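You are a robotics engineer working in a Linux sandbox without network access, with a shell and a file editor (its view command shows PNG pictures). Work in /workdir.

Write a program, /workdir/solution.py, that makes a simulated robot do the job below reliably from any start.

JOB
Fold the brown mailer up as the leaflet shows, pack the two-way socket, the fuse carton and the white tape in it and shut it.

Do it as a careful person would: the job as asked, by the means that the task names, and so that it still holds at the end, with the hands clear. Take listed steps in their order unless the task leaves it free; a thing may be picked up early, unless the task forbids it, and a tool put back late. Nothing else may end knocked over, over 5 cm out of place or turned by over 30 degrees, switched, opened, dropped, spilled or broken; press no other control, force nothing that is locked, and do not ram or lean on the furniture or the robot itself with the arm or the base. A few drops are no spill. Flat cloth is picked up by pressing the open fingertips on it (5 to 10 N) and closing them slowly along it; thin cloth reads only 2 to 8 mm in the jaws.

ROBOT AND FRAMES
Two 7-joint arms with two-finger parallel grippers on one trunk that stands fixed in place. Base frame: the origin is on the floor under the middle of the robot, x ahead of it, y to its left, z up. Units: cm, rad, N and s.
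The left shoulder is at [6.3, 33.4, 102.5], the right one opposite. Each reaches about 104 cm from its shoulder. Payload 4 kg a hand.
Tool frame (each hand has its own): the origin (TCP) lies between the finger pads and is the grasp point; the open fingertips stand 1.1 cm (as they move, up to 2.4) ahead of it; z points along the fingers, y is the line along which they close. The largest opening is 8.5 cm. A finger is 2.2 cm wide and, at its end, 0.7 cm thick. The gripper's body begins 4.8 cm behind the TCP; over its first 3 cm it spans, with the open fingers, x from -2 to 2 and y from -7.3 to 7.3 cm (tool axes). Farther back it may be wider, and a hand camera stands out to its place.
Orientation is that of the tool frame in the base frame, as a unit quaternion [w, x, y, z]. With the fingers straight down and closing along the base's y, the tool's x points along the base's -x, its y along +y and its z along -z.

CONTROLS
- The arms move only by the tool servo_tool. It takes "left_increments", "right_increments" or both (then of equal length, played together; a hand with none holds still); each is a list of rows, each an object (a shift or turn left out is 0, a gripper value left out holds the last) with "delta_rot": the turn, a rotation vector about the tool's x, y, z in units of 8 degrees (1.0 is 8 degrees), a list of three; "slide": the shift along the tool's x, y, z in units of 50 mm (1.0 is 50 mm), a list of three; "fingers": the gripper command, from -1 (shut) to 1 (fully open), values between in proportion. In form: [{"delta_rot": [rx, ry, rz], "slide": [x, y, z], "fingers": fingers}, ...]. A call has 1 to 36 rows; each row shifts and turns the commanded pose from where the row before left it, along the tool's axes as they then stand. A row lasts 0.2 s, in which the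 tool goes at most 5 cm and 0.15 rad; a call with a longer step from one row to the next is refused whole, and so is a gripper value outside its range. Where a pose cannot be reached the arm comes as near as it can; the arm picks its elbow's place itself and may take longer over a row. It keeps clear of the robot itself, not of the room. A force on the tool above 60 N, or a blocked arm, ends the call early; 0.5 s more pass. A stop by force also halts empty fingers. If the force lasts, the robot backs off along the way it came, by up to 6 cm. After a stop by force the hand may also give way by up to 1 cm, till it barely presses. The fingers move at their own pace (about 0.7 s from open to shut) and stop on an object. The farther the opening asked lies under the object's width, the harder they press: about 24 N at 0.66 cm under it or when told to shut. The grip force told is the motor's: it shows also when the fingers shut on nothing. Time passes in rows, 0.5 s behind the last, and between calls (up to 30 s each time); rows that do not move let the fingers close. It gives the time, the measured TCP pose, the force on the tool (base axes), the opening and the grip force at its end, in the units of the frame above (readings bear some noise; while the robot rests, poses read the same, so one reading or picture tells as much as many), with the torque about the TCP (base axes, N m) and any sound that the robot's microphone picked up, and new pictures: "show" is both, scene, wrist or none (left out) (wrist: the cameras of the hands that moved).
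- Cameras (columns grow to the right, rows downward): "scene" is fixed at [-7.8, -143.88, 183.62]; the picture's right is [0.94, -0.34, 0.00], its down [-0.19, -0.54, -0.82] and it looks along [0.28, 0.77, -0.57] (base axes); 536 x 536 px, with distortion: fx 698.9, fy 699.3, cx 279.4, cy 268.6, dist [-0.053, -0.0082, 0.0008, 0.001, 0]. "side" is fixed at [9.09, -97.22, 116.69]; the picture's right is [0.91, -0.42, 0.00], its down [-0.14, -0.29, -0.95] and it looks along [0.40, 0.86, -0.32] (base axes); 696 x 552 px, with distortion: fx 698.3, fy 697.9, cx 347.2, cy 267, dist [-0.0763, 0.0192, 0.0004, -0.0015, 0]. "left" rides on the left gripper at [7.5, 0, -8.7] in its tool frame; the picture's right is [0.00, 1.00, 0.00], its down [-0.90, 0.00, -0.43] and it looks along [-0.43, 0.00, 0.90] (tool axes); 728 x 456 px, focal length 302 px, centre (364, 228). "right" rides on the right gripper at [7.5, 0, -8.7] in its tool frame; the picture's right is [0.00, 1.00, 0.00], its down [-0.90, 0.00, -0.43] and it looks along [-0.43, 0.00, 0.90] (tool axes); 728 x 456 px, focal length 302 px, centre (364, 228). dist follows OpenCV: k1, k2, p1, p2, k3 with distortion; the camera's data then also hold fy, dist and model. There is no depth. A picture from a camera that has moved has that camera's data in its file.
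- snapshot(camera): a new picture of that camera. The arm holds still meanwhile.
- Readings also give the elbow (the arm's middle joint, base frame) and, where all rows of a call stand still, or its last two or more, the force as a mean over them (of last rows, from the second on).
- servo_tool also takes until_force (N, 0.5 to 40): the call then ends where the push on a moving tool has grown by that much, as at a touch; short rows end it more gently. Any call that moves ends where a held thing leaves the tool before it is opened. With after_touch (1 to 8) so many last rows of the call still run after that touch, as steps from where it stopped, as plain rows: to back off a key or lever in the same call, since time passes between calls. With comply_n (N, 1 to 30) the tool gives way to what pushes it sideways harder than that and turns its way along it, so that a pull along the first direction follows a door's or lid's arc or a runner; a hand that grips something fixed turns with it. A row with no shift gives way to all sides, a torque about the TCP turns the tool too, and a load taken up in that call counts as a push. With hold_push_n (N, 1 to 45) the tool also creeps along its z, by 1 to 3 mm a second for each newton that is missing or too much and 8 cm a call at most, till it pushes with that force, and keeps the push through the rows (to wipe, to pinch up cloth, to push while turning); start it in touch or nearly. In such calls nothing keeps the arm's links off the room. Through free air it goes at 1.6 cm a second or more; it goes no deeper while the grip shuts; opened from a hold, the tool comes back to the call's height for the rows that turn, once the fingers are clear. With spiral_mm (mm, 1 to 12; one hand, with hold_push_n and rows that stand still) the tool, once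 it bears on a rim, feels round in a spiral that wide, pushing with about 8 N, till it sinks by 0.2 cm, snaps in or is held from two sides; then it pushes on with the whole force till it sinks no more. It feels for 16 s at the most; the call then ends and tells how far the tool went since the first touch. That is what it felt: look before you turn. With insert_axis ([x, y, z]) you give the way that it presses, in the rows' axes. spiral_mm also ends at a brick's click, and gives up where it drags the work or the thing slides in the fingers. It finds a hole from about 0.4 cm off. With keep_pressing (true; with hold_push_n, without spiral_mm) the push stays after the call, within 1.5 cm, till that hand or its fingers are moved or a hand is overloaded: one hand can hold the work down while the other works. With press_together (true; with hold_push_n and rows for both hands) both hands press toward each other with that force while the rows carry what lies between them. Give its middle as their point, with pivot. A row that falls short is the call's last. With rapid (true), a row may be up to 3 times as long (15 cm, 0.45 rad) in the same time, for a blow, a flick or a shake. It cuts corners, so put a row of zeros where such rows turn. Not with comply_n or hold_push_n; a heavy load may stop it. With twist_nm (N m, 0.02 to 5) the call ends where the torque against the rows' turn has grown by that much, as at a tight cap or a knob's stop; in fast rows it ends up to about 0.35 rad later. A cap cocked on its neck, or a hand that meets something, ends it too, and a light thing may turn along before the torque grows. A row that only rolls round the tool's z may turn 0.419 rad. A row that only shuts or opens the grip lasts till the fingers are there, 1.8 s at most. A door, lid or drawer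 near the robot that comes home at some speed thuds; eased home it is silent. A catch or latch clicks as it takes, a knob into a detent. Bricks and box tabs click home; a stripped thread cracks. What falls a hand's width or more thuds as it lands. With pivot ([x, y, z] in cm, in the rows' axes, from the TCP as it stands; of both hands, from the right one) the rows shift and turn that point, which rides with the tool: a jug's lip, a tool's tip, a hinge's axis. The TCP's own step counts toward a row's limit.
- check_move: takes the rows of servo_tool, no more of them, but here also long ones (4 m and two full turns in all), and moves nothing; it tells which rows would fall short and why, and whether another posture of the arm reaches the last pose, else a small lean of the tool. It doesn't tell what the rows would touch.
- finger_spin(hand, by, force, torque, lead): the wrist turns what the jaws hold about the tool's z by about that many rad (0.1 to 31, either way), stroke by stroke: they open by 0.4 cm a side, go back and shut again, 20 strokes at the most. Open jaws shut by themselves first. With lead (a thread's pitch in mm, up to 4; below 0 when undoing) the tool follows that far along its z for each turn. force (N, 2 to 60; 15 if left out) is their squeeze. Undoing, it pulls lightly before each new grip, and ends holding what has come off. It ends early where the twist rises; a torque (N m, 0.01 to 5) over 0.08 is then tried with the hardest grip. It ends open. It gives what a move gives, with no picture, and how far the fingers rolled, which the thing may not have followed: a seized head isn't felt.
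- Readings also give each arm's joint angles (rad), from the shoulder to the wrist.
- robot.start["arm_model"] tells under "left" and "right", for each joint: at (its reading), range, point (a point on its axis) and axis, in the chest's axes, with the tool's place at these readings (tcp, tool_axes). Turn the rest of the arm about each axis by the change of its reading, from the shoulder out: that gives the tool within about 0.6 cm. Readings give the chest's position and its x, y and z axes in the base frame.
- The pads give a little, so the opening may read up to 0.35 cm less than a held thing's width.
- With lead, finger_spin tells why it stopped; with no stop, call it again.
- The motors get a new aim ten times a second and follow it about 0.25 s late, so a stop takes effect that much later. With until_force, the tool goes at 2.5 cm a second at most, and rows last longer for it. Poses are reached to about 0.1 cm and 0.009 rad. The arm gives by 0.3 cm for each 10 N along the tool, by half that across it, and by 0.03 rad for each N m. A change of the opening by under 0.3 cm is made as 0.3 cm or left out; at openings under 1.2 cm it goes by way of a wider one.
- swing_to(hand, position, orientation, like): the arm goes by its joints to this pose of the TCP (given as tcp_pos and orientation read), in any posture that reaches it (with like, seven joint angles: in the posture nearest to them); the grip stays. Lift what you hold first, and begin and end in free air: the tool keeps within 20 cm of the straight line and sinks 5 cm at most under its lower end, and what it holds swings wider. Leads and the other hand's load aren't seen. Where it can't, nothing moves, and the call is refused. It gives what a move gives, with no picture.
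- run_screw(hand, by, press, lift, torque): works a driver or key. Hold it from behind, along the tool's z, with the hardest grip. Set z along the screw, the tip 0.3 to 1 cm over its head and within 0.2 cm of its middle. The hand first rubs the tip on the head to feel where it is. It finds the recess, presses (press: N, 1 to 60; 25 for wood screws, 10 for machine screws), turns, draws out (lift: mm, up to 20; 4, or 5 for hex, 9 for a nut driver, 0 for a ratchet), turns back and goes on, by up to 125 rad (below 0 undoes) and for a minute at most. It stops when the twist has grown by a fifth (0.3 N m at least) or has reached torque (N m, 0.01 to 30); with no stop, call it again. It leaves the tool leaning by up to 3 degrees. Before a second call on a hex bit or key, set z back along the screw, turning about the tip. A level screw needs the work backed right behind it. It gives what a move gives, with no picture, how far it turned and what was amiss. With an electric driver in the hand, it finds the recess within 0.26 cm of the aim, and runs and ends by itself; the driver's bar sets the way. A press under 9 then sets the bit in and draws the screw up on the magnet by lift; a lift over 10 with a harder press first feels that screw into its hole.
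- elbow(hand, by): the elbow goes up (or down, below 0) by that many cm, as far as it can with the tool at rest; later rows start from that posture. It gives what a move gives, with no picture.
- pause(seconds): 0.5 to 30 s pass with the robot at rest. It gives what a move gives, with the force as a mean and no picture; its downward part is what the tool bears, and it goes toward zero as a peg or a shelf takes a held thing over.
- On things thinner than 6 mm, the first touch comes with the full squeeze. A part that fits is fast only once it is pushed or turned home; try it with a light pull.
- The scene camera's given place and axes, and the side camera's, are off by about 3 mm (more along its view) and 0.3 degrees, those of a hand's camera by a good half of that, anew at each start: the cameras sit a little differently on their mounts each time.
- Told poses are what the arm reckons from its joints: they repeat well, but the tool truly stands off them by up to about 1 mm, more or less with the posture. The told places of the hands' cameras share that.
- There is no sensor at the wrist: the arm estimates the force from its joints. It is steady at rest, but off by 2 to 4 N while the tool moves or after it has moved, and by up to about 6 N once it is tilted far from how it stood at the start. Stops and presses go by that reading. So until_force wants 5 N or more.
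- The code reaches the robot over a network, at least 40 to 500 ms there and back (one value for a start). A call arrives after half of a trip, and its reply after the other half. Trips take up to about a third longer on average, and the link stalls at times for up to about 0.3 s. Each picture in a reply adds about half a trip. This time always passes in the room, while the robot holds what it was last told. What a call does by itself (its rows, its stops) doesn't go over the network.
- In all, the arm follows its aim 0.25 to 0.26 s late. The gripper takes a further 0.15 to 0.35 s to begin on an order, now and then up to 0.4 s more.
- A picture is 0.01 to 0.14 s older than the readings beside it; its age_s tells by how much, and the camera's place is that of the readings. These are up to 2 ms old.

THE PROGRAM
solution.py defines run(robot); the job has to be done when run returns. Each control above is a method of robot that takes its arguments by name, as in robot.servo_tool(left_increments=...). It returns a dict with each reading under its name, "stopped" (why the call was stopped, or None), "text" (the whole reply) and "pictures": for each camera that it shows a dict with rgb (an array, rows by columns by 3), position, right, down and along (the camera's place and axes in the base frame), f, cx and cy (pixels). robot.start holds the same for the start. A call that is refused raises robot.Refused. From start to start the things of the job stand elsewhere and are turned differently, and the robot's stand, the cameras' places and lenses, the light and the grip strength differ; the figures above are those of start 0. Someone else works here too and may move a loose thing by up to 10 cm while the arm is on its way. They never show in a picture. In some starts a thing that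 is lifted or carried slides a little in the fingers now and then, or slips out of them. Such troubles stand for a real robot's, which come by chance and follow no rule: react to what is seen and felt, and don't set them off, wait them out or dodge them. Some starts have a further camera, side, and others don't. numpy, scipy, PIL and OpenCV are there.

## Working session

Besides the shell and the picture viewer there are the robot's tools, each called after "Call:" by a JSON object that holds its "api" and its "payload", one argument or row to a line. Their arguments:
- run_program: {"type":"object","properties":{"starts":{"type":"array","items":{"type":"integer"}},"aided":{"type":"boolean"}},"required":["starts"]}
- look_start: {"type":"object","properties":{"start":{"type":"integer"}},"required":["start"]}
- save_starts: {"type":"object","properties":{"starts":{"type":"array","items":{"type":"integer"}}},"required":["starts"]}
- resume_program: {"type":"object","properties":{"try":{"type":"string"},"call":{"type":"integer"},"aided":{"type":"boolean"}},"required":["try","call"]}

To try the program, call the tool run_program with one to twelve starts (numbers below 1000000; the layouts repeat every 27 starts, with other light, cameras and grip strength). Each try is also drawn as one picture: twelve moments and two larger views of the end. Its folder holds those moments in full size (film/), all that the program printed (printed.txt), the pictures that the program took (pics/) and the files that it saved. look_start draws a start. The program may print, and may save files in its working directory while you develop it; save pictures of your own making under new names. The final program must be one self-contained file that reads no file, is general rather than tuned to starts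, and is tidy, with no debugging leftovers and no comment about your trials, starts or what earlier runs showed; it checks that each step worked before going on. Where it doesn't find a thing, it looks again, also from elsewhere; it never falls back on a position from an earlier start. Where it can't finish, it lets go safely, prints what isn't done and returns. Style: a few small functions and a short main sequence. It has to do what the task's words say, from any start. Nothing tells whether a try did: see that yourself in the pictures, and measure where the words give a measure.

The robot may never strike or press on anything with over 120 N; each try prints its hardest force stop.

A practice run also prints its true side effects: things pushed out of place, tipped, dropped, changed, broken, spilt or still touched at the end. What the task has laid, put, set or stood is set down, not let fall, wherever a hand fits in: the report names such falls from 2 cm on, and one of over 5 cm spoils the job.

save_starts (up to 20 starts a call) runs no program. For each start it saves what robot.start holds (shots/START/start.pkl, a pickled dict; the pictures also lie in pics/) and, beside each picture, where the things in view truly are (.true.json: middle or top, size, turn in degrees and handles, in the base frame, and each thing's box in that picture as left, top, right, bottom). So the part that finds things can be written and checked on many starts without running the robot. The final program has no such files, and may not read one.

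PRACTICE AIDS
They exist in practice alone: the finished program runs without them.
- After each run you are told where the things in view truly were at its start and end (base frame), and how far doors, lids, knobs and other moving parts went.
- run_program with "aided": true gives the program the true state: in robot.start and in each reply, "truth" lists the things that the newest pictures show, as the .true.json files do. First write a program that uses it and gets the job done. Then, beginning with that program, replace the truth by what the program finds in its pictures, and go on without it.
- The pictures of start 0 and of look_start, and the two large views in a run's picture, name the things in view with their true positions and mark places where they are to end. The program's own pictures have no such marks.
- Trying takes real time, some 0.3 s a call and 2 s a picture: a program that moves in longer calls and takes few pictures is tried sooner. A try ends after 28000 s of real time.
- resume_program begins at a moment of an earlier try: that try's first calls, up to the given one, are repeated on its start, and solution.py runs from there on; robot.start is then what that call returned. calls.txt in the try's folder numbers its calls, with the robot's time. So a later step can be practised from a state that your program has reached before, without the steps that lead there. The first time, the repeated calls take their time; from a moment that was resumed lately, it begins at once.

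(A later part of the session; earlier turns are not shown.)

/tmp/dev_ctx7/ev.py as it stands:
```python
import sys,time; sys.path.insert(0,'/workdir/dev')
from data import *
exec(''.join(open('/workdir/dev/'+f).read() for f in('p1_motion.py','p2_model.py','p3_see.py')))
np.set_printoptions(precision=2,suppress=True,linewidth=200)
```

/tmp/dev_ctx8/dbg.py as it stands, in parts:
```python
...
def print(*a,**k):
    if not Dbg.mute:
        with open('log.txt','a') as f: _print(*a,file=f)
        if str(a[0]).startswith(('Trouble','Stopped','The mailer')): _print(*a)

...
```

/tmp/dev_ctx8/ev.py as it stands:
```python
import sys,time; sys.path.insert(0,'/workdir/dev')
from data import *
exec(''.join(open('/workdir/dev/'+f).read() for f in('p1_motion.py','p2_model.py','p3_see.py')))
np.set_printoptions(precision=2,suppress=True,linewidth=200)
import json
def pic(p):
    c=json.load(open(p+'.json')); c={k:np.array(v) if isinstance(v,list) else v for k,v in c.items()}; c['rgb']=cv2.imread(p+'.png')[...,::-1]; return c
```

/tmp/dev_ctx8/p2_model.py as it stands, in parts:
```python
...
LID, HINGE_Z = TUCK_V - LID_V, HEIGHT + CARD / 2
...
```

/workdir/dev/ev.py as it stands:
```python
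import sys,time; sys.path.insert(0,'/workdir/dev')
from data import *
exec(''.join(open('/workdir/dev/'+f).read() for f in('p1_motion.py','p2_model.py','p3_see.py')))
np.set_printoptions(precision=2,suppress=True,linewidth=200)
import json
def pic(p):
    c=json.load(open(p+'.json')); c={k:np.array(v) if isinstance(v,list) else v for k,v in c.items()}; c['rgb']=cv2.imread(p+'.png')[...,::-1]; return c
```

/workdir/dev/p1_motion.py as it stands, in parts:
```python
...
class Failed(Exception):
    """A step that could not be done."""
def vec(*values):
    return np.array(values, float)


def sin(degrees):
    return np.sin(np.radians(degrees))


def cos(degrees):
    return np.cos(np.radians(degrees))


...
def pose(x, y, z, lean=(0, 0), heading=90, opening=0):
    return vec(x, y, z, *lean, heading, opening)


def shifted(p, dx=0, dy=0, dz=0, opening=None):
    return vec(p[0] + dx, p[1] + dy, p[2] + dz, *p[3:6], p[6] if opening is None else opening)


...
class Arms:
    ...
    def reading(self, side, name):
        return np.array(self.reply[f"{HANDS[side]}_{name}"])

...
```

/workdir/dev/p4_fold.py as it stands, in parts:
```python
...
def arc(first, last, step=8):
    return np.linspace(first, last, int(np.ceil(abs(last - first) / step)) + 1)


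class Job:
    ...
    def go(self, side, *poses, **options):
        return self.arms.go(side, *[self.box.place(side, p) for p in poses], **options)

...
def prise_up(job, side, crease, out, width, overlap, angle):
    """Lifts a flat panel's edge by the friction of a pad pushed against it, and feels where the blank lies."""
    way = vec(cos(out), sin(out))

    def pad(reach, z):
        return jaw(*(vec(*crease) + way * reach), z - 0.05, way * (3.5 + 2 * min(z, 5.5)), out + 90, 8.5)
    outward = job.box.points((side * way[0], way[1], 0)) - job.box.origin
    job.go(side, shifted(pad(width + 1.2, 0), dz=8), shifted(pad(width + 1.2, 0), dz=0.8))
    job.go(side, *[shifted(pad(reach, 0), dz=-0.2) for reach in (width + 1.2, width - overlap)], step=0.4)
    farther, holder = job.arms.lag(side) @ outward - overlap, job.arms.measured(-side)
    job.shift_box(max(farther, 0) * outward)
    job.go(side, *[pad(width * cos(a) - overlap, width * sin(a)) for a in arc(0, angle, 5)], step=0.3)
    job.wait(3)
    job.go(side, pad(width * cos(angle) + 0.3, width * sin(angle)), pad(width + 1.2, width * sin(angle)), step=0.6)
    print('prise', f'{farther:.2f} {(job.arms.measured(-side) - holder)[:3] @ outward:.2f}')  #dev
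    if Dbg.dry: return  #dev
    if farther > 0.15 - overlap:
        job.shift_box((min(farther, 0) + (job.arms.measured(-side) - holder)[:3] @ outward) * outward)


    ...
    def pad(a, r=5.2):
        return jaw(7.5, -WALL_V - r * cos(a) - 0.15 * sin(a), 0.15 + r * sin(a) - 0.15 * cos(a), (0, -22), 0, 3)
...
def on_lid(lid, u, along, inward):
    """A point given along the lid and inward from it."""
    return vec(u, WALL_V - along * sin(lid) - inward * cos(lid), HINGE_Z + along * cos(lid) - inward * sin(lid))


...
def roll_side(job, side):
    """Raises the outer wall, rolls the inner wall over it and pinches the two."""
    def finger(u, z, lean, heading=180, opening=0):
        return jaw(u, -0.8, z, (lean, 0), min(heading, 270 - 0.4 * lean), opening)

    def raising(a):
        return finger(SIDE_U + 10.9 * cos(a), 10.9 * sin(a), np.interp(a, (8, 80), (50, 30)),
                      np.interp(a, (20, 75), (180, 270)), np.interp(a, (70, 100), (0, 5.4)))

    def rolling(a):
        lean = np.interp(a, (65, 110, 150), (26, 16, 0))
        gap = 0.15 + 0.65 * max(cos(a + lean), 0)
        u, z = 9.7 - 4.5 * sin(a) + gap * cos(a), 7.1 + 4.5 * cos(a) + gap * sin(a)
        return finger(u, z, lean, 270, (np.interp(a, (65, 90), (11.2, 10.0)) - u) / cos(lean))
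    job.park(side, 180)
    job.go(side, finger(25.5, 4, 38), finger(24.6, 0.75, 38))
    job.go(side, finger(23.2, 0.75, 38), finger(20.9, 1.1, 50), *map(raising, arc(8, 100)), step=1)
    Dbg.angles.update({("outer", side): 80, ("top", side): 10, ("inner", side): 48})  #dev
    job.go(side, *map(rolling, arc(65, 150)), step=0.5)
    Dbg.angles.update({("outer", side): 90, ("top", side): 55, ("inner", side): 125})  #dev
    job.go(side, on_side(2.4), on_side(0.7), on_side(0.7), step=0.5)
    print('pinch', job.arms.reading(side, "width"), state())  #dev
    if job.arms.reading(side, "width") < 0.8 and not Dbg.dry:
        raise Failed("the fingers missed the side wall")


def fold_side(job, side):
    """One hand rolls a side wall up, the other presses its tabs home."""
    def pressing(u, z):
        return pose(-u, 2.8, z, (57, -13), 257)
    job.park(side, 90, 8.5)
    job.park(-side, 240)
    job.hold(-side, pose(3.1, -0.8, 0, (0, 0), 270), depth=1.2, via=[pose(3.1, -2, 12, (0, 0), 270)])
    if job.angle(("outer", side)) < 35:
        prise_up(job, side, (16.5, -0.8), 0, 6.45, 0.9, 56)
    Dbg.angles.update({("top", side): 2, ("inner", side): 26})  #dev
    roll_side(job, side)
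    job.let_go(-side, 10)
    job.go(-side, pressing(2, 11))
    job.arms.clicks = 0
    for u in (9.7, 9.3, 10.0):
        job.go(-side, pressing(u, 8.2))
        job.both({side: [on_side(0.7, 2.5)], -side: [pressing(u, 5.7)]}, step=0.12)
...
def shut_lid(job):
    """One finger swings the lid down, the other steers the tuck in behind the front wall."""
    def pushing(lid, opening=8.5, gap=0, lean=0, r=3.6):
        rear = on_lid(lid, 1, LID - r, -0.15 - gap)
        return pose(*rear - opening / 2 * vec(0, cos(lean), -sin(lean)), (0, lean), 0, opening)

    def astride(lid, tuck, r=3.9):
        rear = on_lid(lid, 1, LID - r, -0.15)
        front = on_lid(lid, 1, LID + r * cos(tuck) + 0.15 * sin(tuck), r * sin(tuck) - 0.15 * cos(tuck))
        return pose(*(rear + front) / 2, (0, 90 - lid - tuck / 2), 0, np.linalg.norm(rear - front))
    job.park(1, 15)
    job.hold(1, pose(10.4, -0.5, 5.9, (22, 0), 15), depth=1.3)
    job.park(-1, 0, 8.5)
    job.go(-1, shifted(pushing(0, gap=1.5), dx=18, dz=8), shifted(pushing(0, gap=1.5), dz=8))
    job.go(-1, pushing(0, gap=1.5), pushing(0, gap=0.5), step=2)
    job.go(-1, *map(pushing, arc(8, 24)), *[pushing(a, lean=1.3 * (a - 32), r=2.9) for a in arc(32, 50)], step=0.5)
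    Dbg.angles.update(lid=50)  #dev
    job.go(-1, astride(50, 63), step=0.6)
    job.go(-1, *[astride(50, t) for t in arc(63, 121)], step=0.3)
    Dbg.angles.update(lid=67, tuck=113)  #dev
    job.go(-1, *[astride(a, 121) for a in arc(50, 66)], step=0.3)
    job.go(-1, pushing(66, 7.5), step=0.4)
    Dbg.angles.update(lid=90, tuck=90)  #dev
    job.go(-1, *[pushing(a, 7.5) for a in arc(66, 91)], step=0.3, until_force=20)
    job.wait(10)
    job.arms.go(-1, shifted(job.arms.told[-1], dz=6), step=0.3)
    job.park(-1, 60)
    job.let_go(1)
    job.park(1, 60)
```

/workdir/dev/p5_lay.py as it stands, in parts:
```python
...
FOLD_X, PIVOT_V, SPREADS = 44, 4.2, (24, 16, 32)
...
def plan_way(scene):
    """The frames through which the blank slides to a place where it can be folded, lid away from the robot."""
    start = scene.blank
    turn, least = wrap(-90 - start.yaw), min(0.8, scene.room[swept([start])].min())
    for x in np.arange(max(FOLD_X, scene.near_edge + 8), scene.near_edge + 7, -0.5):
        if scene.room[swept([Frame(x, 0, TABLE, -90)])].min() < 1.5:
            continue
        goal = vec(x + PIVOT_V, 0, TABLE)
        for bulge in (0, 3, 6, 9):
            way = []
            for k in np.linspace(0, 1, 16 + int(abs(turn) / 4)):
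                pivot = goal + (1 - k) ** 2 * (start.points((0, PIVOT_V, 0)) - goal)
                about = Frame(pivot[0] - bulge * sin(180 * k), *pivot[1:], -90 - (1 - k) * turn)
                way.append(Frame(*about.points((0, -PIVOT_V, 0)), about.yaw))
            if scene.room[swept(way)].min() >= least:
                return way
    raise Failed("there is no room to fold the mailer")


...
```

```bash
cd /workdir/dev; cat > /tmp/sub.py <<'E'
def sub(f,a,b):
    s=open('/workdir/dev/'+f).read(); assert s.count(a)==1,(f,a,s.count(a)); open('/workdir/dev/'+f,'w').write(s.replace(a,b))
E
python3 - <<'E'
exec(open('/tmp/sub.py').read())
sub('p4_fold.py','''    def pushing(lid, opening=8.5, gap=0, lean=0, r=3.6):
        rear = on_lid(lid, 1, LID - r, -0.15 - gap)
        return pose(*rear - opening / 2 * vec(0, cos(lean), -sin(lean)), (0, lean), 0, opening)
''','''    def swinging(lid, gap=0):
        lean = max(1.1 * (lid - 30), 0)
        return pose(*on_lid(lid, 1, LID - 3, -0.15 - gap) - 4.25 * vec(0, cos(lean), -sin(lean)), (0, lean), 0, 8.5)

    def pressing(lid):
        return shifted(pose(*on_lid(lid, 1, LID - 3.6, -0.15), heading=0, opening=7.5), dy=-3.75)
''')
sub('p4_fold.py','''    job.go(-1, shifted(pushing(0, gap=1.5), dx=18, dz=8), shifted(pushing(0, gap=1.5), dz=8))
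    job.go(-1, pushing(0, gap=1.5), pushing(0, gap=0.5), step=2)
    job.go(-1, *map(pushing, arc(8, 24)), *[pushing(a, lean=1.3 * (a - 32), r=2.9) for a in arc(32, 50)], step=0.5)
''','''    job.go(-1, shifted(swinging(0, 1.5), dx=18, dz=8), shifted(swinging(0, 1.5), dz=8))
    job.go(-1, swinging(0, 1.5), swinging(0, 0.5), step=2)
    job.go(-1, *map(swinging, arc(8, 50)), step=0.5)
''')
sub('p4_fold.py','job.go(-1, pushing(66, 7.5), step=0.4)','job.go(-1, pressing(66), step=0.4)')
sub('p4_fold.py','*[pushing(a, 7.5) for a in arc(66, 91)]','*map(pressing, arc(66, 91))')
sub('p4_fold.py','''    job.go(side, *[shifted(pad(reach, 0), dz=-0.2) for reach in (width + 1.2, width - overlap)], step=0.4)
''','''    if not job.go(side, *[shifted(pad(reach, 0), dz=-0.2) for reach in (width + 1.2, width - overlap)],
                  step=0.4, until_force=32):
        raise Failed("something is in the finger's way")
''')
sub('p4_fold.py','prise_up(job, side, (16.5, -0.8), 0, 6.45, 0.9, 56)','prise_up(job, side, (16.5, -0.3), 0, 6.45, 1.15, 56)')
sub('p4_fold.py','''    job.go(side, finger(25.5, 4, 38), finger(24.6, 0.75, 38))
    job.go(side, finger(23.2, 0.75, 38), finger(20.9, 1.1, 50), *map(raising, arc(8, 100)), step=1)
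''','''    job.go(side, finger(25.5, 4, 25), finger(24.6, 0.55, 25))
    job.go(side, finger(23.3, 0.55, 25), finger(22.4, 1.2, 40), *map(raising, arc(8, 100)), step=1)
''')
sub('p4_fold.py','if job.arms.reading(side, "width") < 0.8 and','if job.arms.reading(side, "width") < 0.88 and')
sub('p5_lay.py','''    for x in np.arange(max(FOLD_X, scene.near_edge + 8), scene.near_edge + 7, -0.5):
        if''','''    # The finger that lifts the front wall must come down either well on the table or well off it.
    places = scene.near_edge + np.r_[7.4, 8, 13.5:max(FOLD_X + 3 - scene.near_edge, 0):0.5]
    for x in sorted(places, key=lambda x: abs(x - FOLD_X)):
        if''')
E
grep -n "def plan_way" -A 18 p5_lay.py | head -12; ./all; FROM=140 TO=215 X=44 ./dry 0 | cut -c1-160 | head -30
```

```text
68:def plan_way(scene):
69-    """The frames through which the blank slides to a place where it can be folded, lid away from the robot."""
70-    start = scene.blank
71-    turn, least = wrap(-90 - start.yaw), min(0.8, scene.room[swept([start])].min())
72-    # The finger that lifts the front wall must come down either well on the table or well off it.
73-    places = scene.near_edge + np.r_[7.4, 8, 13.5:max(FOLD_X + 3 - scene.near_edge, 0):0.5]
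74-    for x in sorted(places, key=lambda x: abs(x - FOLD_X)):
75-        if scene.room[swept([Frame(x, 0, TABLE, -90)])].min() < 1.5:
76-            continue
77-        goal = vec(x + PIVOT_V, 0, TABLE)
78-        for bulge in (0, 3, 6, 9):
79-            way = []
#145:fold1411>fold_side>prise_up r/rfrontear:0.7(coup-) 
#146:fold1411>fold_side>prise_up r/rfrontear:0.7(coup-) 
#153:fold1411>fold_side>roll_side HANDS:1.1(l.driv-/r.fing+) 
#154:fold1411>fold_side>roll_side HANDS:1.1(l.driv-/r.coup+) 
#155:fold1411>fold_side>let_go HANDS:1.0(l.driv-/r.coup+) 
#157:fold1411>fold_side HANDS:1.1(l.cam/r.base) 
#158:fold1411>fold_side HANDS:1.0(l.cam/r.base) 
#165:fold1411>fold_side HANDS:0.9(l.cam/r.base) 
#166:fold1411>fold_side HANDS:0.7(l.cam/r.base) 
#168:fold1411>fold_side HANDS:0.9(l.cam/r.base) 
#190:fold1411>fold_side>hold r/rtop:0.5(coup-) r/rinner:0.5(coup-) 
#191:fold1411>fold_side>hold r/rtop:0.5(coup-) r/rinner:0.5(coup-) 
#192:fold1411>fold_side>prise_up r/rtop:0.5(coup-) r/rinner:0.5(coup-) 
#193:fold1411>fold_side>prise_up r/rtop:0.5(coup-) r/rinner:0.5(coup-) l/lfrontear:0.7(coup+) 
#194:fold1411>fold_side>prise_up r/rtop:0.5(coup-) r/rinner:0.5(coup-) l/lfrontear:0.7(coup+) 
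#196:fold1411>fold_side>prise_up r/rtop:0.5(coup-) r/rinner:0.5(coup-) 
#197:fold1411>fold_side>roll_side>park r/rtop:0.5(coup-) r/rinner:0.5(coup-) 
#198:fold1411>fold_side>roll_side>park r/rtop:0.5(coup-) r/rinner:0.5(coup-) 
#199:fold1411>fold_side>roll_side r/rtop:0.5(coup-) r/rinner:0.5(coup-) 
#200:fold1411>fold_side>roll_side r/rtop:0.5(coup-) r/rinner:0.5(coup-) 
#201:fold1411>fold_side>roll_side r/rtop:0.5(coup-) r/rinner:0.5(coup-) HANDS:1.1(l.fing-/r.driv+) 
#202:fold1411>fold_side>roll_side HANDS:1.1(l.coup-/r.driv+) r/rtop:0.5(coup-) r/rinner:0.5(coup-) 
#203:fold1411>fold_side>let_go HANDS:1.0(l.coup-/r.driv+) 
#205:fold1411>fold_side HANDS:1.1(l.base/r.cam) 
#206:fold1411>fold_side HANDS:1.0(l.base/r.cam) 
#213:fold1411>fold_side HANDS:0.9(l.base/r.cam) 
#214:fold1411>fold_side HANDS:0.7(l.base/r.cam) 
#216:fold1411>fold_side HANDS:0.9(l.base/r.cam) 
time 1319.0999999999992 calls 405
```

```bash
cd /workdir; python3 - <<'E'
import glob,re,os
D={}
for d in sorted(glob.glob('runs/*')):
    s=int(d.split('start')[1])%27
    t=''.join(open(f).read() for f in (d+'/log.txt',d+'/printed.txt') if os.path.exists(f))
    e=re.findall(r'edge (\d+)',t); x=re.findall(r'slide_blank \(.*?\)\((.*?),',t)
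    if e and x: D[s]=(int(e[-1]),float(x[-1]))
print(sorted(D.items()))
E
```

```text
[(0, (21, 38.0)), (1, (32, 44.0)), (2, (27, 42.5)), (3, (22, 39.0)), (4, (36, 44.4)), (5, (36, 44.4)), (6, (22, 44.0)), (7, (32, 44.0)), (8, (36, 44.4)), (13, (37, 44.8)), (14, (36, 44.0)), (16, (36, 44.4)), (19, (32, 44.0)), (21, (32, 44.0))]
```

Call:
{"api": "run_program", "payload": {
  "starts": [21,33,36,37,38],
  "aided": true
}}

```text
start 21: the program ran to its end; ended at 1534 s after 536 calls; force stops 0; side effects: none; picture: runs/058_start21/film.png
truly, at the start (base frame, cm): brown mailer middle [50.9, 10.7, 72.2], turned 145.0 degrees; two-way socket middle [52.8, -27.1, 73.0], turned 77.0 degrees; brown mailer inside top [50.6, 10.4, 72.3], turned 145.0 degrees; fuse carton middle [73.3, -25.3, 72.9], turned -153.0 degrees; white tape middle [68.0, 29.2, 72.9], turned -15.0 degrees; brown mailer right front ear middle [46.0, 24.7, 72.2], turned to -0.0 degrees (shut 90.0, open 0.0); brown mailer front wall middle [55.9, 17.9, 72.2], turned to -0.0 degrees (shut 90.0, open 0.0); brown mailer right outer wall middle [40.2, 18.2, 72.2], turned to -0.0 degrees (shut 90.0, open 0.0); brown mailer right wall top middle [37.4, 20.2, 72.2], turned to -0.0 degrees (shut 90.0, open 0.0); brown mailer right inner wall middle [34.6, 22.2, 72.2], turned to -0.0 degrees (shut 90.0, open 0.0); brown mailer left lid wing middle [49.9, -9.9, 72.2], turned to -0.0 degrees (shut 90.0, open 0.0); brown mailer right back ear middle [36.1, 10.5, 72.2], turned to -0.0 degrees (shut 90.0, open 0.0); brown mailer tuck flap middle [36.1, -10.3, 72.1], turned to 0.0 degrees (shut 90.0, open 0.0); brown mailer back wall middle [45.8, 3.5, 72.2], turned to -0.0 degrees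 (shut 90.0, open 0.0); brown mailer left front ear middle [65.7, 10.9, 72.2], turned to -0.0 degrees (shut 90.0, open 0.0); brown mailer left back ear middle [55.7, -3.3, 72.2], turned to -0.0 degrees (shut 90.0, open 0.0)
truly, at the end (base frame, cm): brown mailer middle [53.0, 0.1, 72.1], turned -90.0 degrees; two-way socket middle [53.4, -6.0, 73.3], turned 0.0 degrees; brown mailer inside top [53.4, 0.1, 72.3], turned -90.0 degrees; fuse carton middle [53.1, 5.8, 73.2], turned 2.0 degrees; white tape middle [53.4, 0.1, 73.2], turned 169.0 degrees; brown mailer left wall top middle [52.9, 9.6, 78.5], turned to 84.8 degrees (shut 90.0, open 0.0); brown mailer right wall top middle [53.1, -9.5, 78.5], turned to 86.1 degrees (shut 90.0, open 0.0); brown mailer left outer wall middle [52.9, 9.9, 75.3], turned to 89.6 degrees (shut 90.0, open 0.0); brown mailer left front ear middle [49.7, 9.6, 75.2], turned to 89.5 degrees (shut 90.0, open 0.0); brown mailer right outer wall middle [53.1, -9.8, 75.3], turned to 89.6 degrees (shut 90.0, open 0.0); brown mailer right front ear middle [49.9, -9.5, 75.2], turned to 89.5 degrees (shut 90.0, open 0.0); brown mailer left lid wing middle [53.0, 8.6, 76.0], turned to 93.7 degrees (shut 90.0, open 0.0); brown mailer left inner wall middle [52.9, 9.2, 75.4], turned to 94.6 degrees (shut 90.0, open 0.0); brown mailer right lid wing middle [53.1, -8.6, 76.0], turned to 89.8 degrees (shut 90.0, open 0.0); brown mailer right inner wall middle [53.1, -9.1, 75.4], turned to 93.2 degrees (shut 90.0, open 0.0); brown mailer left back ear middle [56.0, 9.6, 75.1], turned to 89.5 degrees (shut 90.0, open 0.0)
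truly, parts that move: brown mailer right front ear turns from 90 (shut) to 0 (open) degrees: -0 at the start, -42.9 to 151.5 on the way, 89.5 at the end; brown mailer front wall turns from 90 (shut) to 0 (open) degrees: -0 at the start, -0 to 150.6 on the way, 89.3 at the end; brown mailer right outer wall turns from 90 (shut) to 0 (open) degrees: -0 at the start, -0 to 90.5 on the way, 89.6 at the end; brown mailer right wall top turns from 90 (shut) to 0 (open) degrees: -0 at the start, -0.6 to 88.5 on the way, 86.1 at the end; brown mailer right inner wall turns from 90 (shut) to 0 (open) degrees: -0 at the start, -0 to 140.6 on the way, 93.2 at the end; brown mailer left lid wing turns from 90 (shut) to 0 (open) degrees: -0 at the start, -20.8 to 157.2 on the way, 93.7 at the end; brown mailer right back ear turns from 90 (shut) to 0 (open) degrees: -0 at the start, -40.9 to 146.2 on the way, 89.5 at the end; brown mailer tuck flap turns from 90 (shut) to 0 (open) degrees: 0 at the start, -0.4 to 121.9 on the way, 89.8 at the end
The mailer is folded, packed and shut.

start 33: the program ran to its end; ended at 1271 s after 440 calls; force stops 0; side effects: none; picture: runs/058_start33/film.png
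truly, at the start (base frame, cm): brown mailer middle [38.7, -1.6, 72.2], turned -69.0 degrees; two-way socket middle [34.8, -26.1, 73.0], turned -86.0 degrees; brown mailer inside top [39.0, -1.5, 72.3], turned -69.0 degrees; fuse carton middle [62.4, -22.6, 72.9], turned -154.0 degrees; white tape middle [51.2, 37.6, 72.9], turned 49.0 degrees; brown mailer left lid wing middle [51.1, 14.9, 72.2], turned to -0.0 degrees (shut 90.0, open 0.0); brown mailer left back ear middle [42.5, 12.6, 72.2], turned to -0.0 degrees (shut 90.0, open 0.0); brown mailer lid middle [55.0, 4.6, 72.2], turned to -0.0 degrees (shut 90.0, open 0.0); brown mailer tuck flap middle [62.7, 7.5, 72.1], turned to 0.0 degrees (shut 90.0, open 0.0); brown mailer right inner wall middle [45.7, -20.3, 72.2], turned to -0.0 degrees (shut 90.0, open 0.0); brown mailer back wall middle [46.9, 1.5, 72.2], turned to 0.0 degrees (shut 90.0, open 0.0); brown mailer right wall top middle [44.5, -17.1, 72.2], turned to -0.0 degrees (shut 90.0, open 0.0); brown mailer right outer wall middle [43.3, -13.8, 72.2], turned to 0.0 degrees (shut 90.0, open 0.0); brown mailer right back ear middle [51.0, -9.8, 72.2], turned to -0.0 degrees (shut 90.0, open 0.0); brown mailer left outer wall middle [34.0, 10.5, 72.2], turned to 0.0 degrees (shut 90.0, open 0.0); brown mailer left wall top middle [32.8, 13.8, 72.2], turned to -0.0 degrees (shut 90.0, open 0.0)
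truly, at the end (base frame, cm): brown mailer middle [53.1, -0.4, 72.1], turned -90.0 degrees; two-way socket middle [53.6, -6.3, 73.3], turned -180.0 degrees; brown mailer inside top [53.5, -0.4, 72.3], turned -90.0 degrees; fuse carton middle [53.1, 5.2, 73.2], turned 2.0 degrees; white tape middle [53.4, -0.4, 73.2], turned -138.0 degrees; brown mailer right wall top middle [53.1, -9.9, 78.5], turned to 85.9 degrees (shut 90.0, open 0.0); brown mailer left wall top middle [53.0, 9.2, 78.5], turned to 85.6 degrees (shut 90.0, open 0.0); brown mailer right outer wall middle [53.1, -10.2, 75.3], turned to 89.6 degrees (shut 90.0, open 0.0); brown mailer right front ear middle [49.9, -9.9, 75.2], turned to 89.5 degrees (shut 90.0, open 0.0); brown mailer left outer wall middle [53.0, 9.5, 75.3], turned to 89.6 degrees (shut 90.0, open 0.0); brown mailer left front ear middle [49.8, 9.1, 75.2], turned to 89.5 degrees (shut 90.0, open 0.0); brown mailer right lid wing middle [53.1, -9.0, 76.1], turned to 92.5 degrees (shut 90.0, open 0.0); brown mailer right inner wall middle [53.1, -9.5, 75.4], turned to 93.4 degrees (shut 90.0, open 0.0); brown mailer left lid wing middle [53.0, 8.2, 76.1], turned to 93.1 degrees (shut 90.0, open 0.0); brown mailer left inner wall middle [53.0, 8.8, 75.4], turned to 93.7 degrees (shut 90.0, open 0.0); brown mailer right back ear middle [56.2, -9.9, 75.1], turned to 89.5 degrees (shut 90.0, open 0.0)
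truly, parts that move: brown mailer left lid wing turns from 90 (shut) to 0 (open) degrees: -0 at the start, -21.4 to 156.1 on the way, 93.1 at the end; brown mailer left back ear turns from 90 (shut) to 0 (open) degrees: -0 at the start, -47.2 to 143.7 on the way, 89.5 at the end; brown mailer lid turns from 90 (shut) to 0 (open) degrees: -0 at the start, -33.1 to 89.6 on the way, 89.5 at the end; brown mailer tuck flap turns from 90 (shut) to 0 (open) degrees: 0 at the start, -0.3 to 120.4 on the way, 90.1 at the end; brown mailer right inner wall turns from 90 (shut) to 0 (open) degrees: -0 at the start, -0 to 139.9 on the way, 93.4 at the end; brown mailer back wall turns from 90 (shut) to 0 (open) degrees: 0 at the start, 0 to 152.9 on the way, 91.1 at the end; brown mailer right wall top turns from 90 (shut) to 0 (open) degrees: -0 at the start, -0.6 to 87.9 on the way, 85.9 at the end; brown mailer right outer wall turns from 90 (shut) to 0 (open) degrees: 0 at the start, 0 to 90.6 on the way, 89.6 at the end
The mailer is folded, packed and shut.

start 36: the program ran to its end; ended at 1128 s after 438 calls; force stops 3, the hardest at 70 N; side effects: order tape was dropped, not set down; white tape was let fall 5 cm into its place; picture: runs/058_start36/film.png
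truly, at the start (base frame, cm): brown mailer middle [50.7, 4.1, 72.1], turned -56.0 degrees; two-way socket middle [45.3, -21.3, 73.0], turned -160.0 degrees; brown mailer inside top [51.1, 4.3, 72.3], turned -56.0 degrees; fuse carton middle [55.9, -26.0, 72.9], turned 23.0 degrees; white tape middle [64.0, 32.7, 72.9], turned 168.0 degrees; brown mailer right inner wall middle [61.8, -12.5, 72.1], turned to 0.0 degrees (shut 90.0, open 0.0); brown mailer right wall top middle [59.9, -9.6, 72.1], turned to 0.0 degrees (shut 90.0, open 0.0); brown mailer right front ear middle [50.2, -10.7, 72.1], turned to -0.0 degrees (shut 90.0, open 0.0); brown mailer left back ear middle [51.3, 18.9, 72.1], turned to 0.0 degrees (shut 90.0, open 0.0); brown mailer left inner wall middle [39.7, 20.7, 72.1], turned to 0.0 degrees (shut 90.0, open 0.0); brown mailer left wall top middle [41.6, 17.8, 72.1], turned to 0.0 degrees (shut 90.0, open 0.0); brown mailer left lid wing middle [59.2, 23.0, 72.1], turned to 0.0 degrees (shut 90.0, open 0.0); brown mailer left outer wall middle [43.5, 14.9, 72.1], turned to -0.0 degrees (shut 90.0, open 0.0); brown mailer right outer wall middle [58.0, -6.7, 72.1], turned to -0.0 degrees (shut 90.0, open 0.0); brown mailer back wall middle [58.1, 9.0, 72.1], turned to -0.0 degrees (shut 90.0, open 0.0); brown mailer left front ear middle [36.9, 9.3, 72.1], turned to -0.0 degrees (shut 90.0, open 0.0)
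truly, at the end (base frame, cm): brown mailer middle [50.3, -18.7, 77.8], turned -32.0 degrees; two-way socket middle [39.4, -14.9, 73.0], turned -47.0 degrees; brown mailer inside top [50.4, -18.6, 77.4], turned -32.0 degrees; fuse carton middle [34.1, -10.6, 72.9], turned 146.0 degrees; white tape middle [44.1, -5.7, 73.1], turned -28.0 degrees; mailer leaflet middle [88.4, 1.2, 85.3], turned -108.0 degrees; brown mailer tuck flap middle [61.1, -1.6, 72.3], turned to 0.1 degrees (shut 90.0, open 0.0); brown mailer left front ear middle [43.8, -11.3, 81.0], turned to 89.1 degrees (shut 90.0, open 0.0); brown mailer front wall middle [51.9, -16.3, 83.5], turned to 91.4 degrees (shut 90.0, open 0.0); brown mailer left outer wall middle [39.4, -11.8, 77.8], turned to 2.0 degrees (shut 90.0, open 0.0); brown mailer left wall top middle [36.5, -9.8, 77.8], turned to -0.2 degrees (shut 90.0, open 0.0); brown mailer lid middle [56.7, -8.6, 72.2], turned to 0.7 degrees (shut 90.0, open 0.0); brown mailer left inner wall middle [33.6, -7.9, 77.8], turned to -0.4 degrees (shut 90.0, open 0.0); brown mailer right inner wall middle [64.1, -18.9, 78.1], turned to 69.4 degrees (shut 90.0, open 0.0); brown mailer left lid wing middle [47.4, -2.7, 72.2], turned to -0.7 degrees (shut 90.0, open 0.0); brown mailer right lid wing middle [66.1, -14.4, 72.2], turned to -0.5 degrees (shut 90.0, open 0.0)
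truly, parts that move: brown mailer right inner wall turns from 90 (shut) to 0 (open) degrees: 0 at the start, 0 to 123.8 on the way, 69.4 at the end; brown mailer right wall top turns from 90 (shut) to 0 (open) degrees: 0 at the start, -0.6 to 51.2 on the way, 25 at the end; brown mailer right front ear turns from 90 (shut) to 0 (open) degrees: -0 at the start, -46.6 to 150.7 on the way, 88.6 at the end; brown mailer left back ear turns from 90 (shut) to 0 (open) degrees: 0 at the start, -48.8 to 150.7 on the way, 82.3 at the end; brown mailer left inner wall turns from 90 (shut) to 0 (open) degrees: 0 at the start, -1.1 to 0.8 on the way, -0.4 at the end; brown mailer left wall top turns from 90 (shut) to 0 (open) degrees: 0 at the start, -1.4 to 1 on the way, -0.2 at the end; brown mailer left lid wing turns from 90 (shut) to 0 (open) degrees: 0 at the start, -24.2 to 34.8 on the way, -0.7 at the end; brown mailer left outer wall turns from 90 (shut) to 0 (open) degrees: -0 at the start, -1.6 to 9.1 on the way, 2 at the end
Trouble: the tabs did not click
Trouble: stopped in row 5 (left hand): the force on the tool passed its limit at 67 N (the readings are from after the stop); the commanded pose is now the measured one
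Trouble: stopped in row 8 (left hand): the force on the tool passed its limit at 70 N (the readings are from after the stop); the commanded pose is now the measured one
Trouble: a pose is out of reach
Stopped: a pose is out of reach. Not done: fold the tuck flap, fold the right wing, fold the left wing, shut the lid.

start 37: the program ran to its end; ended at 1254 s after 462 calls; force stops 0; side effects: none; picture: runs/058_start37/film.png
truly, at the start (base frame, cm): brown mailer middle [38.4, 5.2, 72.2], turned -106.0 degrees; two-way socket middle [36.6, -24.3, 73.0], turned 107.0 degrees; brown mailer inside top [38.8, 5.0, 72.3], turned -106.0 degrees; fuse carton middle [48.1, -22.6, 72.9], turned -148.0 degrees; white tape middle [47.1, 39.4, 72.9], turned -24.0 degrees; brown mailer right lid wing middle [52.2, -10.3, 72.2], turned to -0.0 degrees (shut 90.0, open 0.0); brown mailer left inner wall middle [43.9, 24.3, 72.2], turned to -0.0 degrees (shut 90.0, open 0.0); brown mailer left wall top middle [43.0, 21.0, 72.2], turned to -0.0 degrees (shut 90.0, open 0.0); brown mailer right back ear middle [43.5, -8.8, 72.2], turned to -0.0 degrees (shut 90.0, open 0.0); brown mailer left outer wall middle [42.0, 17.7, 72.2], turned to 0.0 degrees (shut 90.0, open 0.0); brown mailer left back ear middle [50.1, 14.3, 72.2], turned to -0.0 degrees (shut 90.0, open 0.0); brown mailer right inner wall middle [33.0, -14.0, 72.2], turned to -0.0 degrees (shut 90.0, open 0.0); brown mailer right wall top middle [33.9, -10.7, 72.2], turned to -0.0 degrees (shut 90.0, open 0.0); brown mailer left front ear middle [33.4, 19.1, 72.2], turned to -0.0 degrees (shut 90.0, open 0.0); brown mailer right outer wall middle [34.9, -7.3, 72.2], turned to 0.0 degrees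 (shut 90.0, open 0.0); brown mailer left lid wing middle [58.3, 10.9, 72.2], turned to -0.0 degrees (shut 90.0, open 0.0)
truly, at the end (base frame, cm): brown mailer middle [53.1, -0.4, 72.1], turned -90.0 degrees; two-way socket middle [53.5, -6.2, 73.3], turned -1.0 degrees; brown mailer inside top [53.5, -0.4, 72.3], turned -90.0 degrees; fuse carton middle [53.3, 5.4, 73.2], turned 1.0 degrees; white tape middle [53.4, -0.5, 73.2], turned 144.0 degrees; brown mailer right wall top middle [53.1, -9.9, 78.4], turned to 90.7 degrees (shut 90.0, open 0.0); brown mailer left wall top middle [53.1, 9.1, 78.5], turned to 84.9 degrees (shut 90.0, open 0.0); brown mailer right outer wall middle [53.1, -10.2, 75.3], turned to 89.6 degrees (shut 90.0, open 0.0); brown mailer left outer wall middle [53.1, 9.5, 75.3], turned to 89.6 degrees (shut 90.0, open 0.0); brown mailer right front ear middle [49.9, -9.9, 75.2], turned to 89.5 degrees (shut 90.0, open 0.0); brown mailer left front ear middle [49.9, 9.1, 75.2], turned to 89.5 degrees (shut 90.0, open 0.0); brown mailer right lid wing middle [53.1, -9.0, 76.1], turned to 92.2 degrees (shut 90.0, open 0.0); brown mailer left lid wing middle [53.1, 8.2, 76.1], turned to 93.3 degrees (shut 90.0, open 0.0); brown mailer right inner wall middle [53.1, -9.5, 75.3], turned to 88.7 degrees (shut 90.0, open 0.0); brown mailer left inner wall middle [53.1, 8.7, 75.4], turned to 94.4 degrees (shut 90.0, open 0.0); brown mailer right back ear middle [56.2, -9.9, 75.1], turned to 89.5 degrees (shut 90.0, open 0.0)
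truly, parts that move: brown mailer right lid wing turns from 90 (shut) to 0 (open) degrees: -0 at the start, -0 to 157.5 on the way, 92.2 at the end; brown mailer left inner wall turns from 90 (shut) to 0 (open) degrees: -0 at the start, -0 to 130.5 on the way, 94.4 at the end; brown mailer left wall top turns from 90 (shut) to 0 (open) degrees: -0 at the start, -0 to 88.1 on the way, 84.9 at the end; brown mailer right back ear turns from 90 (shut) to 0 (open) degrees: -0 at the start, -46 to 144.5 on the way, 89.5 at the end; brown mailer left outer wall turns from 90 (shut) to 0 (open) degrees: 0 at the start, 0 to 90.5 on the way, 89.6 at the end; brown mailer left back ear turns from 90 (shut) to 0 (open) degrees: -0 at the start, -46 to 144.1 on the way, 89.5 at the end; brown mailer right inner wall turns from 90 (shut) to 0 (open) degrees: -0 at the start, -0 to 138.8 on the way, 88.7 at the end; brown mailer right wall top turns from 90 (shut) to 0 (open) degrees: -0 at the start, -0.6 to 92.5 on the way, 90.7 at the end
The mailer is folded, packed and shut.

start 38: the program ran to its end; ended at 1289 s after 492 calls; force stops 0; side effects: none; picture: runs/058_start38/film.png
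truly, at the start (base frame, cm): brown mailer middle [43.4, 1.8, 72.1], turned -123.0 degrees; two-way socket middle [67.4, -12.3, 73.3], turned 154.0 degrees; brown mailer inside top [43.7, 1.6, 72.3], turned -123.0 degrees; fuse carton middle [55.0, -28.8, 72.9], turned 82.0 degrees; white tape middle [62.4, 29.0, 72.9], turned 21.0 degrees; brown mailer left wall top middle [52.4, 15.6, 72.1], turned to -0.0 degrees (shut 90.0, open 0.0); brown mailer left inner wall middle [54.3, 18.5, 72.1], turned to 0.0 degrees (shut 90.0, open 0.0); brown mailer left outer wall middle [50.5, 12.7, 72.1], turned to -0.0 degrees (shut 90.0, open 0.0); brown mailer left front ear middle [42.7, 16.6, 72.1], turned to -0.0 degrees (shut 90.0, open 0.0); brown mailer left back ear middle [57.2, 7.1, 72.2], turned to 0.0 degrees (shut 90.0, open 0.0); brown mailer right lid wing middle [52.0, -17.0, 72.1], turned to 0.0 degrees (shut 90.0, open 0.0); brown mailer right back ear middle [44.1, -13.0, 72.2], turned to -0.0 degrees (shut 90.0, open 0.0); brown mailer front wall middle [36.0, 6.6, 72.1], turned to 0.0 degrees (shut 90.0, open 0.0); brown mailer left lid wing middle [64.0, 1.5, 72.1], turned to 0.0 degrees (shut 90.0, open 0.0); brown mailer back wall middle [50.8, -3.0, 72.2], turned to 0.0 degrees (shut 90.0, open 0.0); brown mailer right inner wall middle [32.5, -14.9, 72.1], turned to -0.0 degrees (shut 90.0, open 0.0)
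truly, at the end (base frame, cm): brown mailer middle [53.1, -0.3, 72.1], turned -90.0 degrees; two-way socket middle [53.6, -6.4, 73.3], turned 0.0 degrees; brown mailer inside top [53.5, -0.3, 72.3], turned -90.0 degrees; fuse carton middle [53.5, 5.4, 73.2], turned 2.0 degrees; white tape middle [53.7, -0.4, 73.2], turned -161.0 degrees; brown mailer left wall top middle [53.0, 9.2, 78.5], turned to 86.4 degrees (shut 90.0, open 0.0); brown mailer right wall top middle [53.1, -9.8, 78.5], turned to 88.2 degrees (shut 90.0, open 0.0); brown mailer left outer wall middle [53.0, 9.6, 75.3], turned to 89.6 degrees (shut 90.0, open 0.0); brown mailer right outer wall middle [53.1, -10.2, 75.3], turned to 89.6 degrees (shut 90.0, open 0.0); brown mailer right front ear middle [50.0, -9.8, 75.2], turned to 89.5 degrees (shut 90.0, open 0.0); brown mailer left front ear middle [49.8, 9.2, 75.2], turned to 89.5 degrees (shut 90.0, open 0.0); brown mailer right lid wing middle [53.2, -9.0, 76.1], turned to 89.0 degrees (shut 90.0, open 0.0); brown mailer left lid wing middle [53.0, 8.3, 76.1], turned to 92.6 degrees (shut 90.0, open 0.0); brown mailer left inner wall middle [53.0, 8.8, 75.4], turned to 93.0 degrees (shut 90.0, open 0.0); brown mailer right inner wall middle [53.1, -9.4, 75.4], turned to 91.2 degrees (shut 90.0, open 0.0); brown mailer left back ear middle [56.1, 9.2, 75.1], turned to 89.5 degrees (shut 90.0, open 0.0)
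truly, parts that move: brown mailer left wall top turns from 90 (shut) to 0 (open) degrees: -0 at the start, -0 to 89.3 on the way, 86.4 at the end; brown mailer left inner wall turns from 90 (shut) to 0 (open) degrees: 0 at the start, 0 to 130.9 on the way, 93 at the end; brown mailer left outer wall turns from 90 (shut) to 0 (open) degrees: -0 at the start, -0 to 90.5 on the way, 89.6 at the end; brown mailer left front ear turns from 90 (shut) to 0 (open) degrees: -0 at the start, -35.8 to 145.7 on the way, 89.5 at the end; brown mailer left back ear turns from 90 (shut) to 0 (open) degrees: 0 at the start, -40.8 to 148.6 on the way, 89.5 at the end; brown mailer right lid wing turns from 90 (shut) to 0 (open) degrees: 0 at the start, 0 to 157.4 on the way, 89 at the end; brown mailer right back ear turns from 90 (shut) to 0 (open) degrees: -0 at the start, -40.8 to 149.3 on the way, 89.5 at the end; brown mailer front wall turns from 90 (shut) to 0 (open) degrees: 0 at the start, 0 to 148.8 on the way, 89.3 at the end
The mailer is folded, packed and shut.
```

```bash
cd /workdir; grep -v "read_scene\|find_spot" runs/058_start36/log.txt | sed -n 3,40p | cut -c1-200; python3 dev/prs.py 058 | cut -c5-150
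```

```text
#41 pick right fuse carton True w=4.00
#63 pick left white tape True w=4.68
#86 slide_blank (50.8,4.3,-56)(45.1,-0.0,-90)(45.1,-0.0,-90)
prise -0.19 -0.26
#125 LOOK ok lid:-1 front:91 rfe:-22 lfe:-24 0.97 fit  e(0.05,-0.04,0.2) box  e(0.05,-0.04,0.2) M(0.0,0.0) y0 fw=90 lfe=-24 rfe=-24
prise -0.11 -0.01
#167 LOOK ok lid:4 back:89 lw:14 rbe:-25 lbe:-26 0.95 fit  e(-0.24,-0.11,0.8) box  e(-0.24,-0.11,0.8) M(0.1,-0.2) y-1 lbe=-25 lfe=-24 lwing=14 rbe=-25 rfe=-24
#193 LOOK ok lid:-10 front:82 rfe:88 rbe:88 0.97 fit  e(0.06,-0.06,0.8) box  e(0.06,-0.06,0.8) M(-0.1,0.2) y-1 lfe=-24 lwing=14 rbe=85 rfe=89
#229 LOOK BAD lid:-20 front:78 lfe:-25 lbe:88 lw:-11 0.97 fit  e(0.06,-0.01,0.2) box  e(0.06,-0.01,0.2) M(1.6,-0.7) y5 lbe=88 lfe=-24 lwing=-7 rbe=84 rfe=89
#259 LOOK ok lid:-36 front:91 lfe:88 lbe:88 lw:-41 0.94 fit  e(0.06,-0.11,0.2) box  e(0.06,-0.11,0.2) M(-0.1,-0.0) y-0 lbe=88 lfe=89 lwing=-7 rbe=84 rfe=89
prise -0.20 -0.04
pinch 3.24 M(-0.2,-0.0) y-0 bw=69 fw=91 lbe=88 lfe=89 rbe=89 rfe=90 riw=113 row=90 rwt=26
Trouble: the tabs did not click
#304 LOOK ok lid:-116 ro:70 rt:90 ri:90 0.70 fit  e(5.43,-3.98,26.6) box  e(5.43,-3.98,26.6) M(-1.7,-8.8) y-10 tilt75 lbe=88 lfe=89 rbe=84 rfe=89 riw=70 row=52 rwt=26
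Trouble: stopped in row 5 (left hand): the force on the tool passed its limit at 67 N (the readings are from after the stop); the commanded pose is now the measured one
#322 LOOK ok lid:-4 lo:80 lt:140 li:124 0.80 fit  e(8.03,-6.08,41.6) box  e(8.03,-6.08,41.6) M(-9.1,-2.6) y-42 tilt90 bw=90 fw=76 lbe=88 lfe=89 rfe=89 riw=70 rwt=26
Trouble: stopped in row 8 (left hand): the force on the tool passed its limit at 70 N (the readings are from after the stop); the commanded pose is now the measured one
#335 LOOK ok lid:79 0.85 fit  e(8.08,-3.58,1.0) box  e(8.08,-3.58,1.0) M(-6.9,-5.0) y-43 tilt90 fw=92 lbe=88 lfe=89 rfe=89 riw=70 row=47 rwt=25
#342 pick right two-way socket True w=3.68
in hand two-way socket -0.10 [-0.01 -0.03 -0.51]
#349 put_in True
#355 look_for two-way socket [5.58 0.13] 340 e(-0.12,-0.03,-1.0)
#363 pick right fuse carton True w=4.00
in hand fuse carton 0.20 [-0.02 -0.02 -0.54]
#370 put_in True
#376 look_for fuse carton [-4.93 -0.18] 164 e(-0.17,-0.23,-1.0)
#384 pick left white tape True w=4.72
in hand white tape 0.00 [ 0.1   0.07 -0.23]
  !! ['stopped in row 2 (left hand): the force on the tool passed its limit at 67 N (the readings are from after the stop); the commanded pose is now the measured one']
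#391 put_in True
#395 look_for white tape [0.59 0.61] -10 e(-0.02,0.07,0.0)
#403 LOOK ok lid:-110 0.70 fit  e(-1.32,10.27,-78.8) box  e(-1.32,10.27,-78.8) M(10.9,10.2) y74 tilt89 bw=89 fw=91 lbe=88 lfe=89 rfe=89 row=48
#424 LOOK BAD lid:-68 tuck:35 0.61 fit  e(0.68,11.27,76.0) box  e(0.68,11.27,76.0) M(10.7,5.7) y81 tilt88 bw=88 fw=91 lbe=82 lfe=89 low=2 rbe=84 rfe=89 row=48
Trouble: a pose is out of reach
Stopped: a pose is out of reach. Not done: fold the tuck flap, fold the right wing, fold the left wing, shut the lid.
start21 301 l [-22.84  -0.17   0.01] [ 1.  13.6  3.5] [-19.41  -0.24   5.58] [-1.2  5.7  3.8]  -0  11  52 |   0  -0  26
start33 235 l [-22.79  -0.62   0.01] [ 2.1 15.3  5.6] [-19.17  -0.6    5.39] [-0.3  2.5  0.8]  11  13  35 |   0  -0  15
start36 270 r [22.91 -0.1   0.  ] [  1.6 -15.4   7.2] [19.15 -0.18  5.39] [ 0.2 -3.3  1.4]   7  12  45 |   0   0  22
start37 217 r [22.84 -0.26  0.01] [  1.6 -16.8   7.1] [19.2  -0.3   5.31] [ 0.6 -3.5 -0.1]   7  10  45 |   0   0  21
start37 257 l [-22.9   -0.61   0.  ] [-0.6 16.6  2.6] [-19.23  -0.61   5.46] [-0.5  3.4 -0.4]  10  12  38 |   0   0  17
start38 239 r [22.88  0.37  0.02] [  1.3 -13.3   6.4] [19.13  0.24  5.37] [ 2.4 -1.6  1.8]  11  13  36 |   0   0  16
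start38 279 l [-22.84   0.05  -0.  ] [0.3 9.9 3.9] [-19.17   0.04   5.37] [0.5 0.  0.5]  10  12  38 |   0   0  17
```

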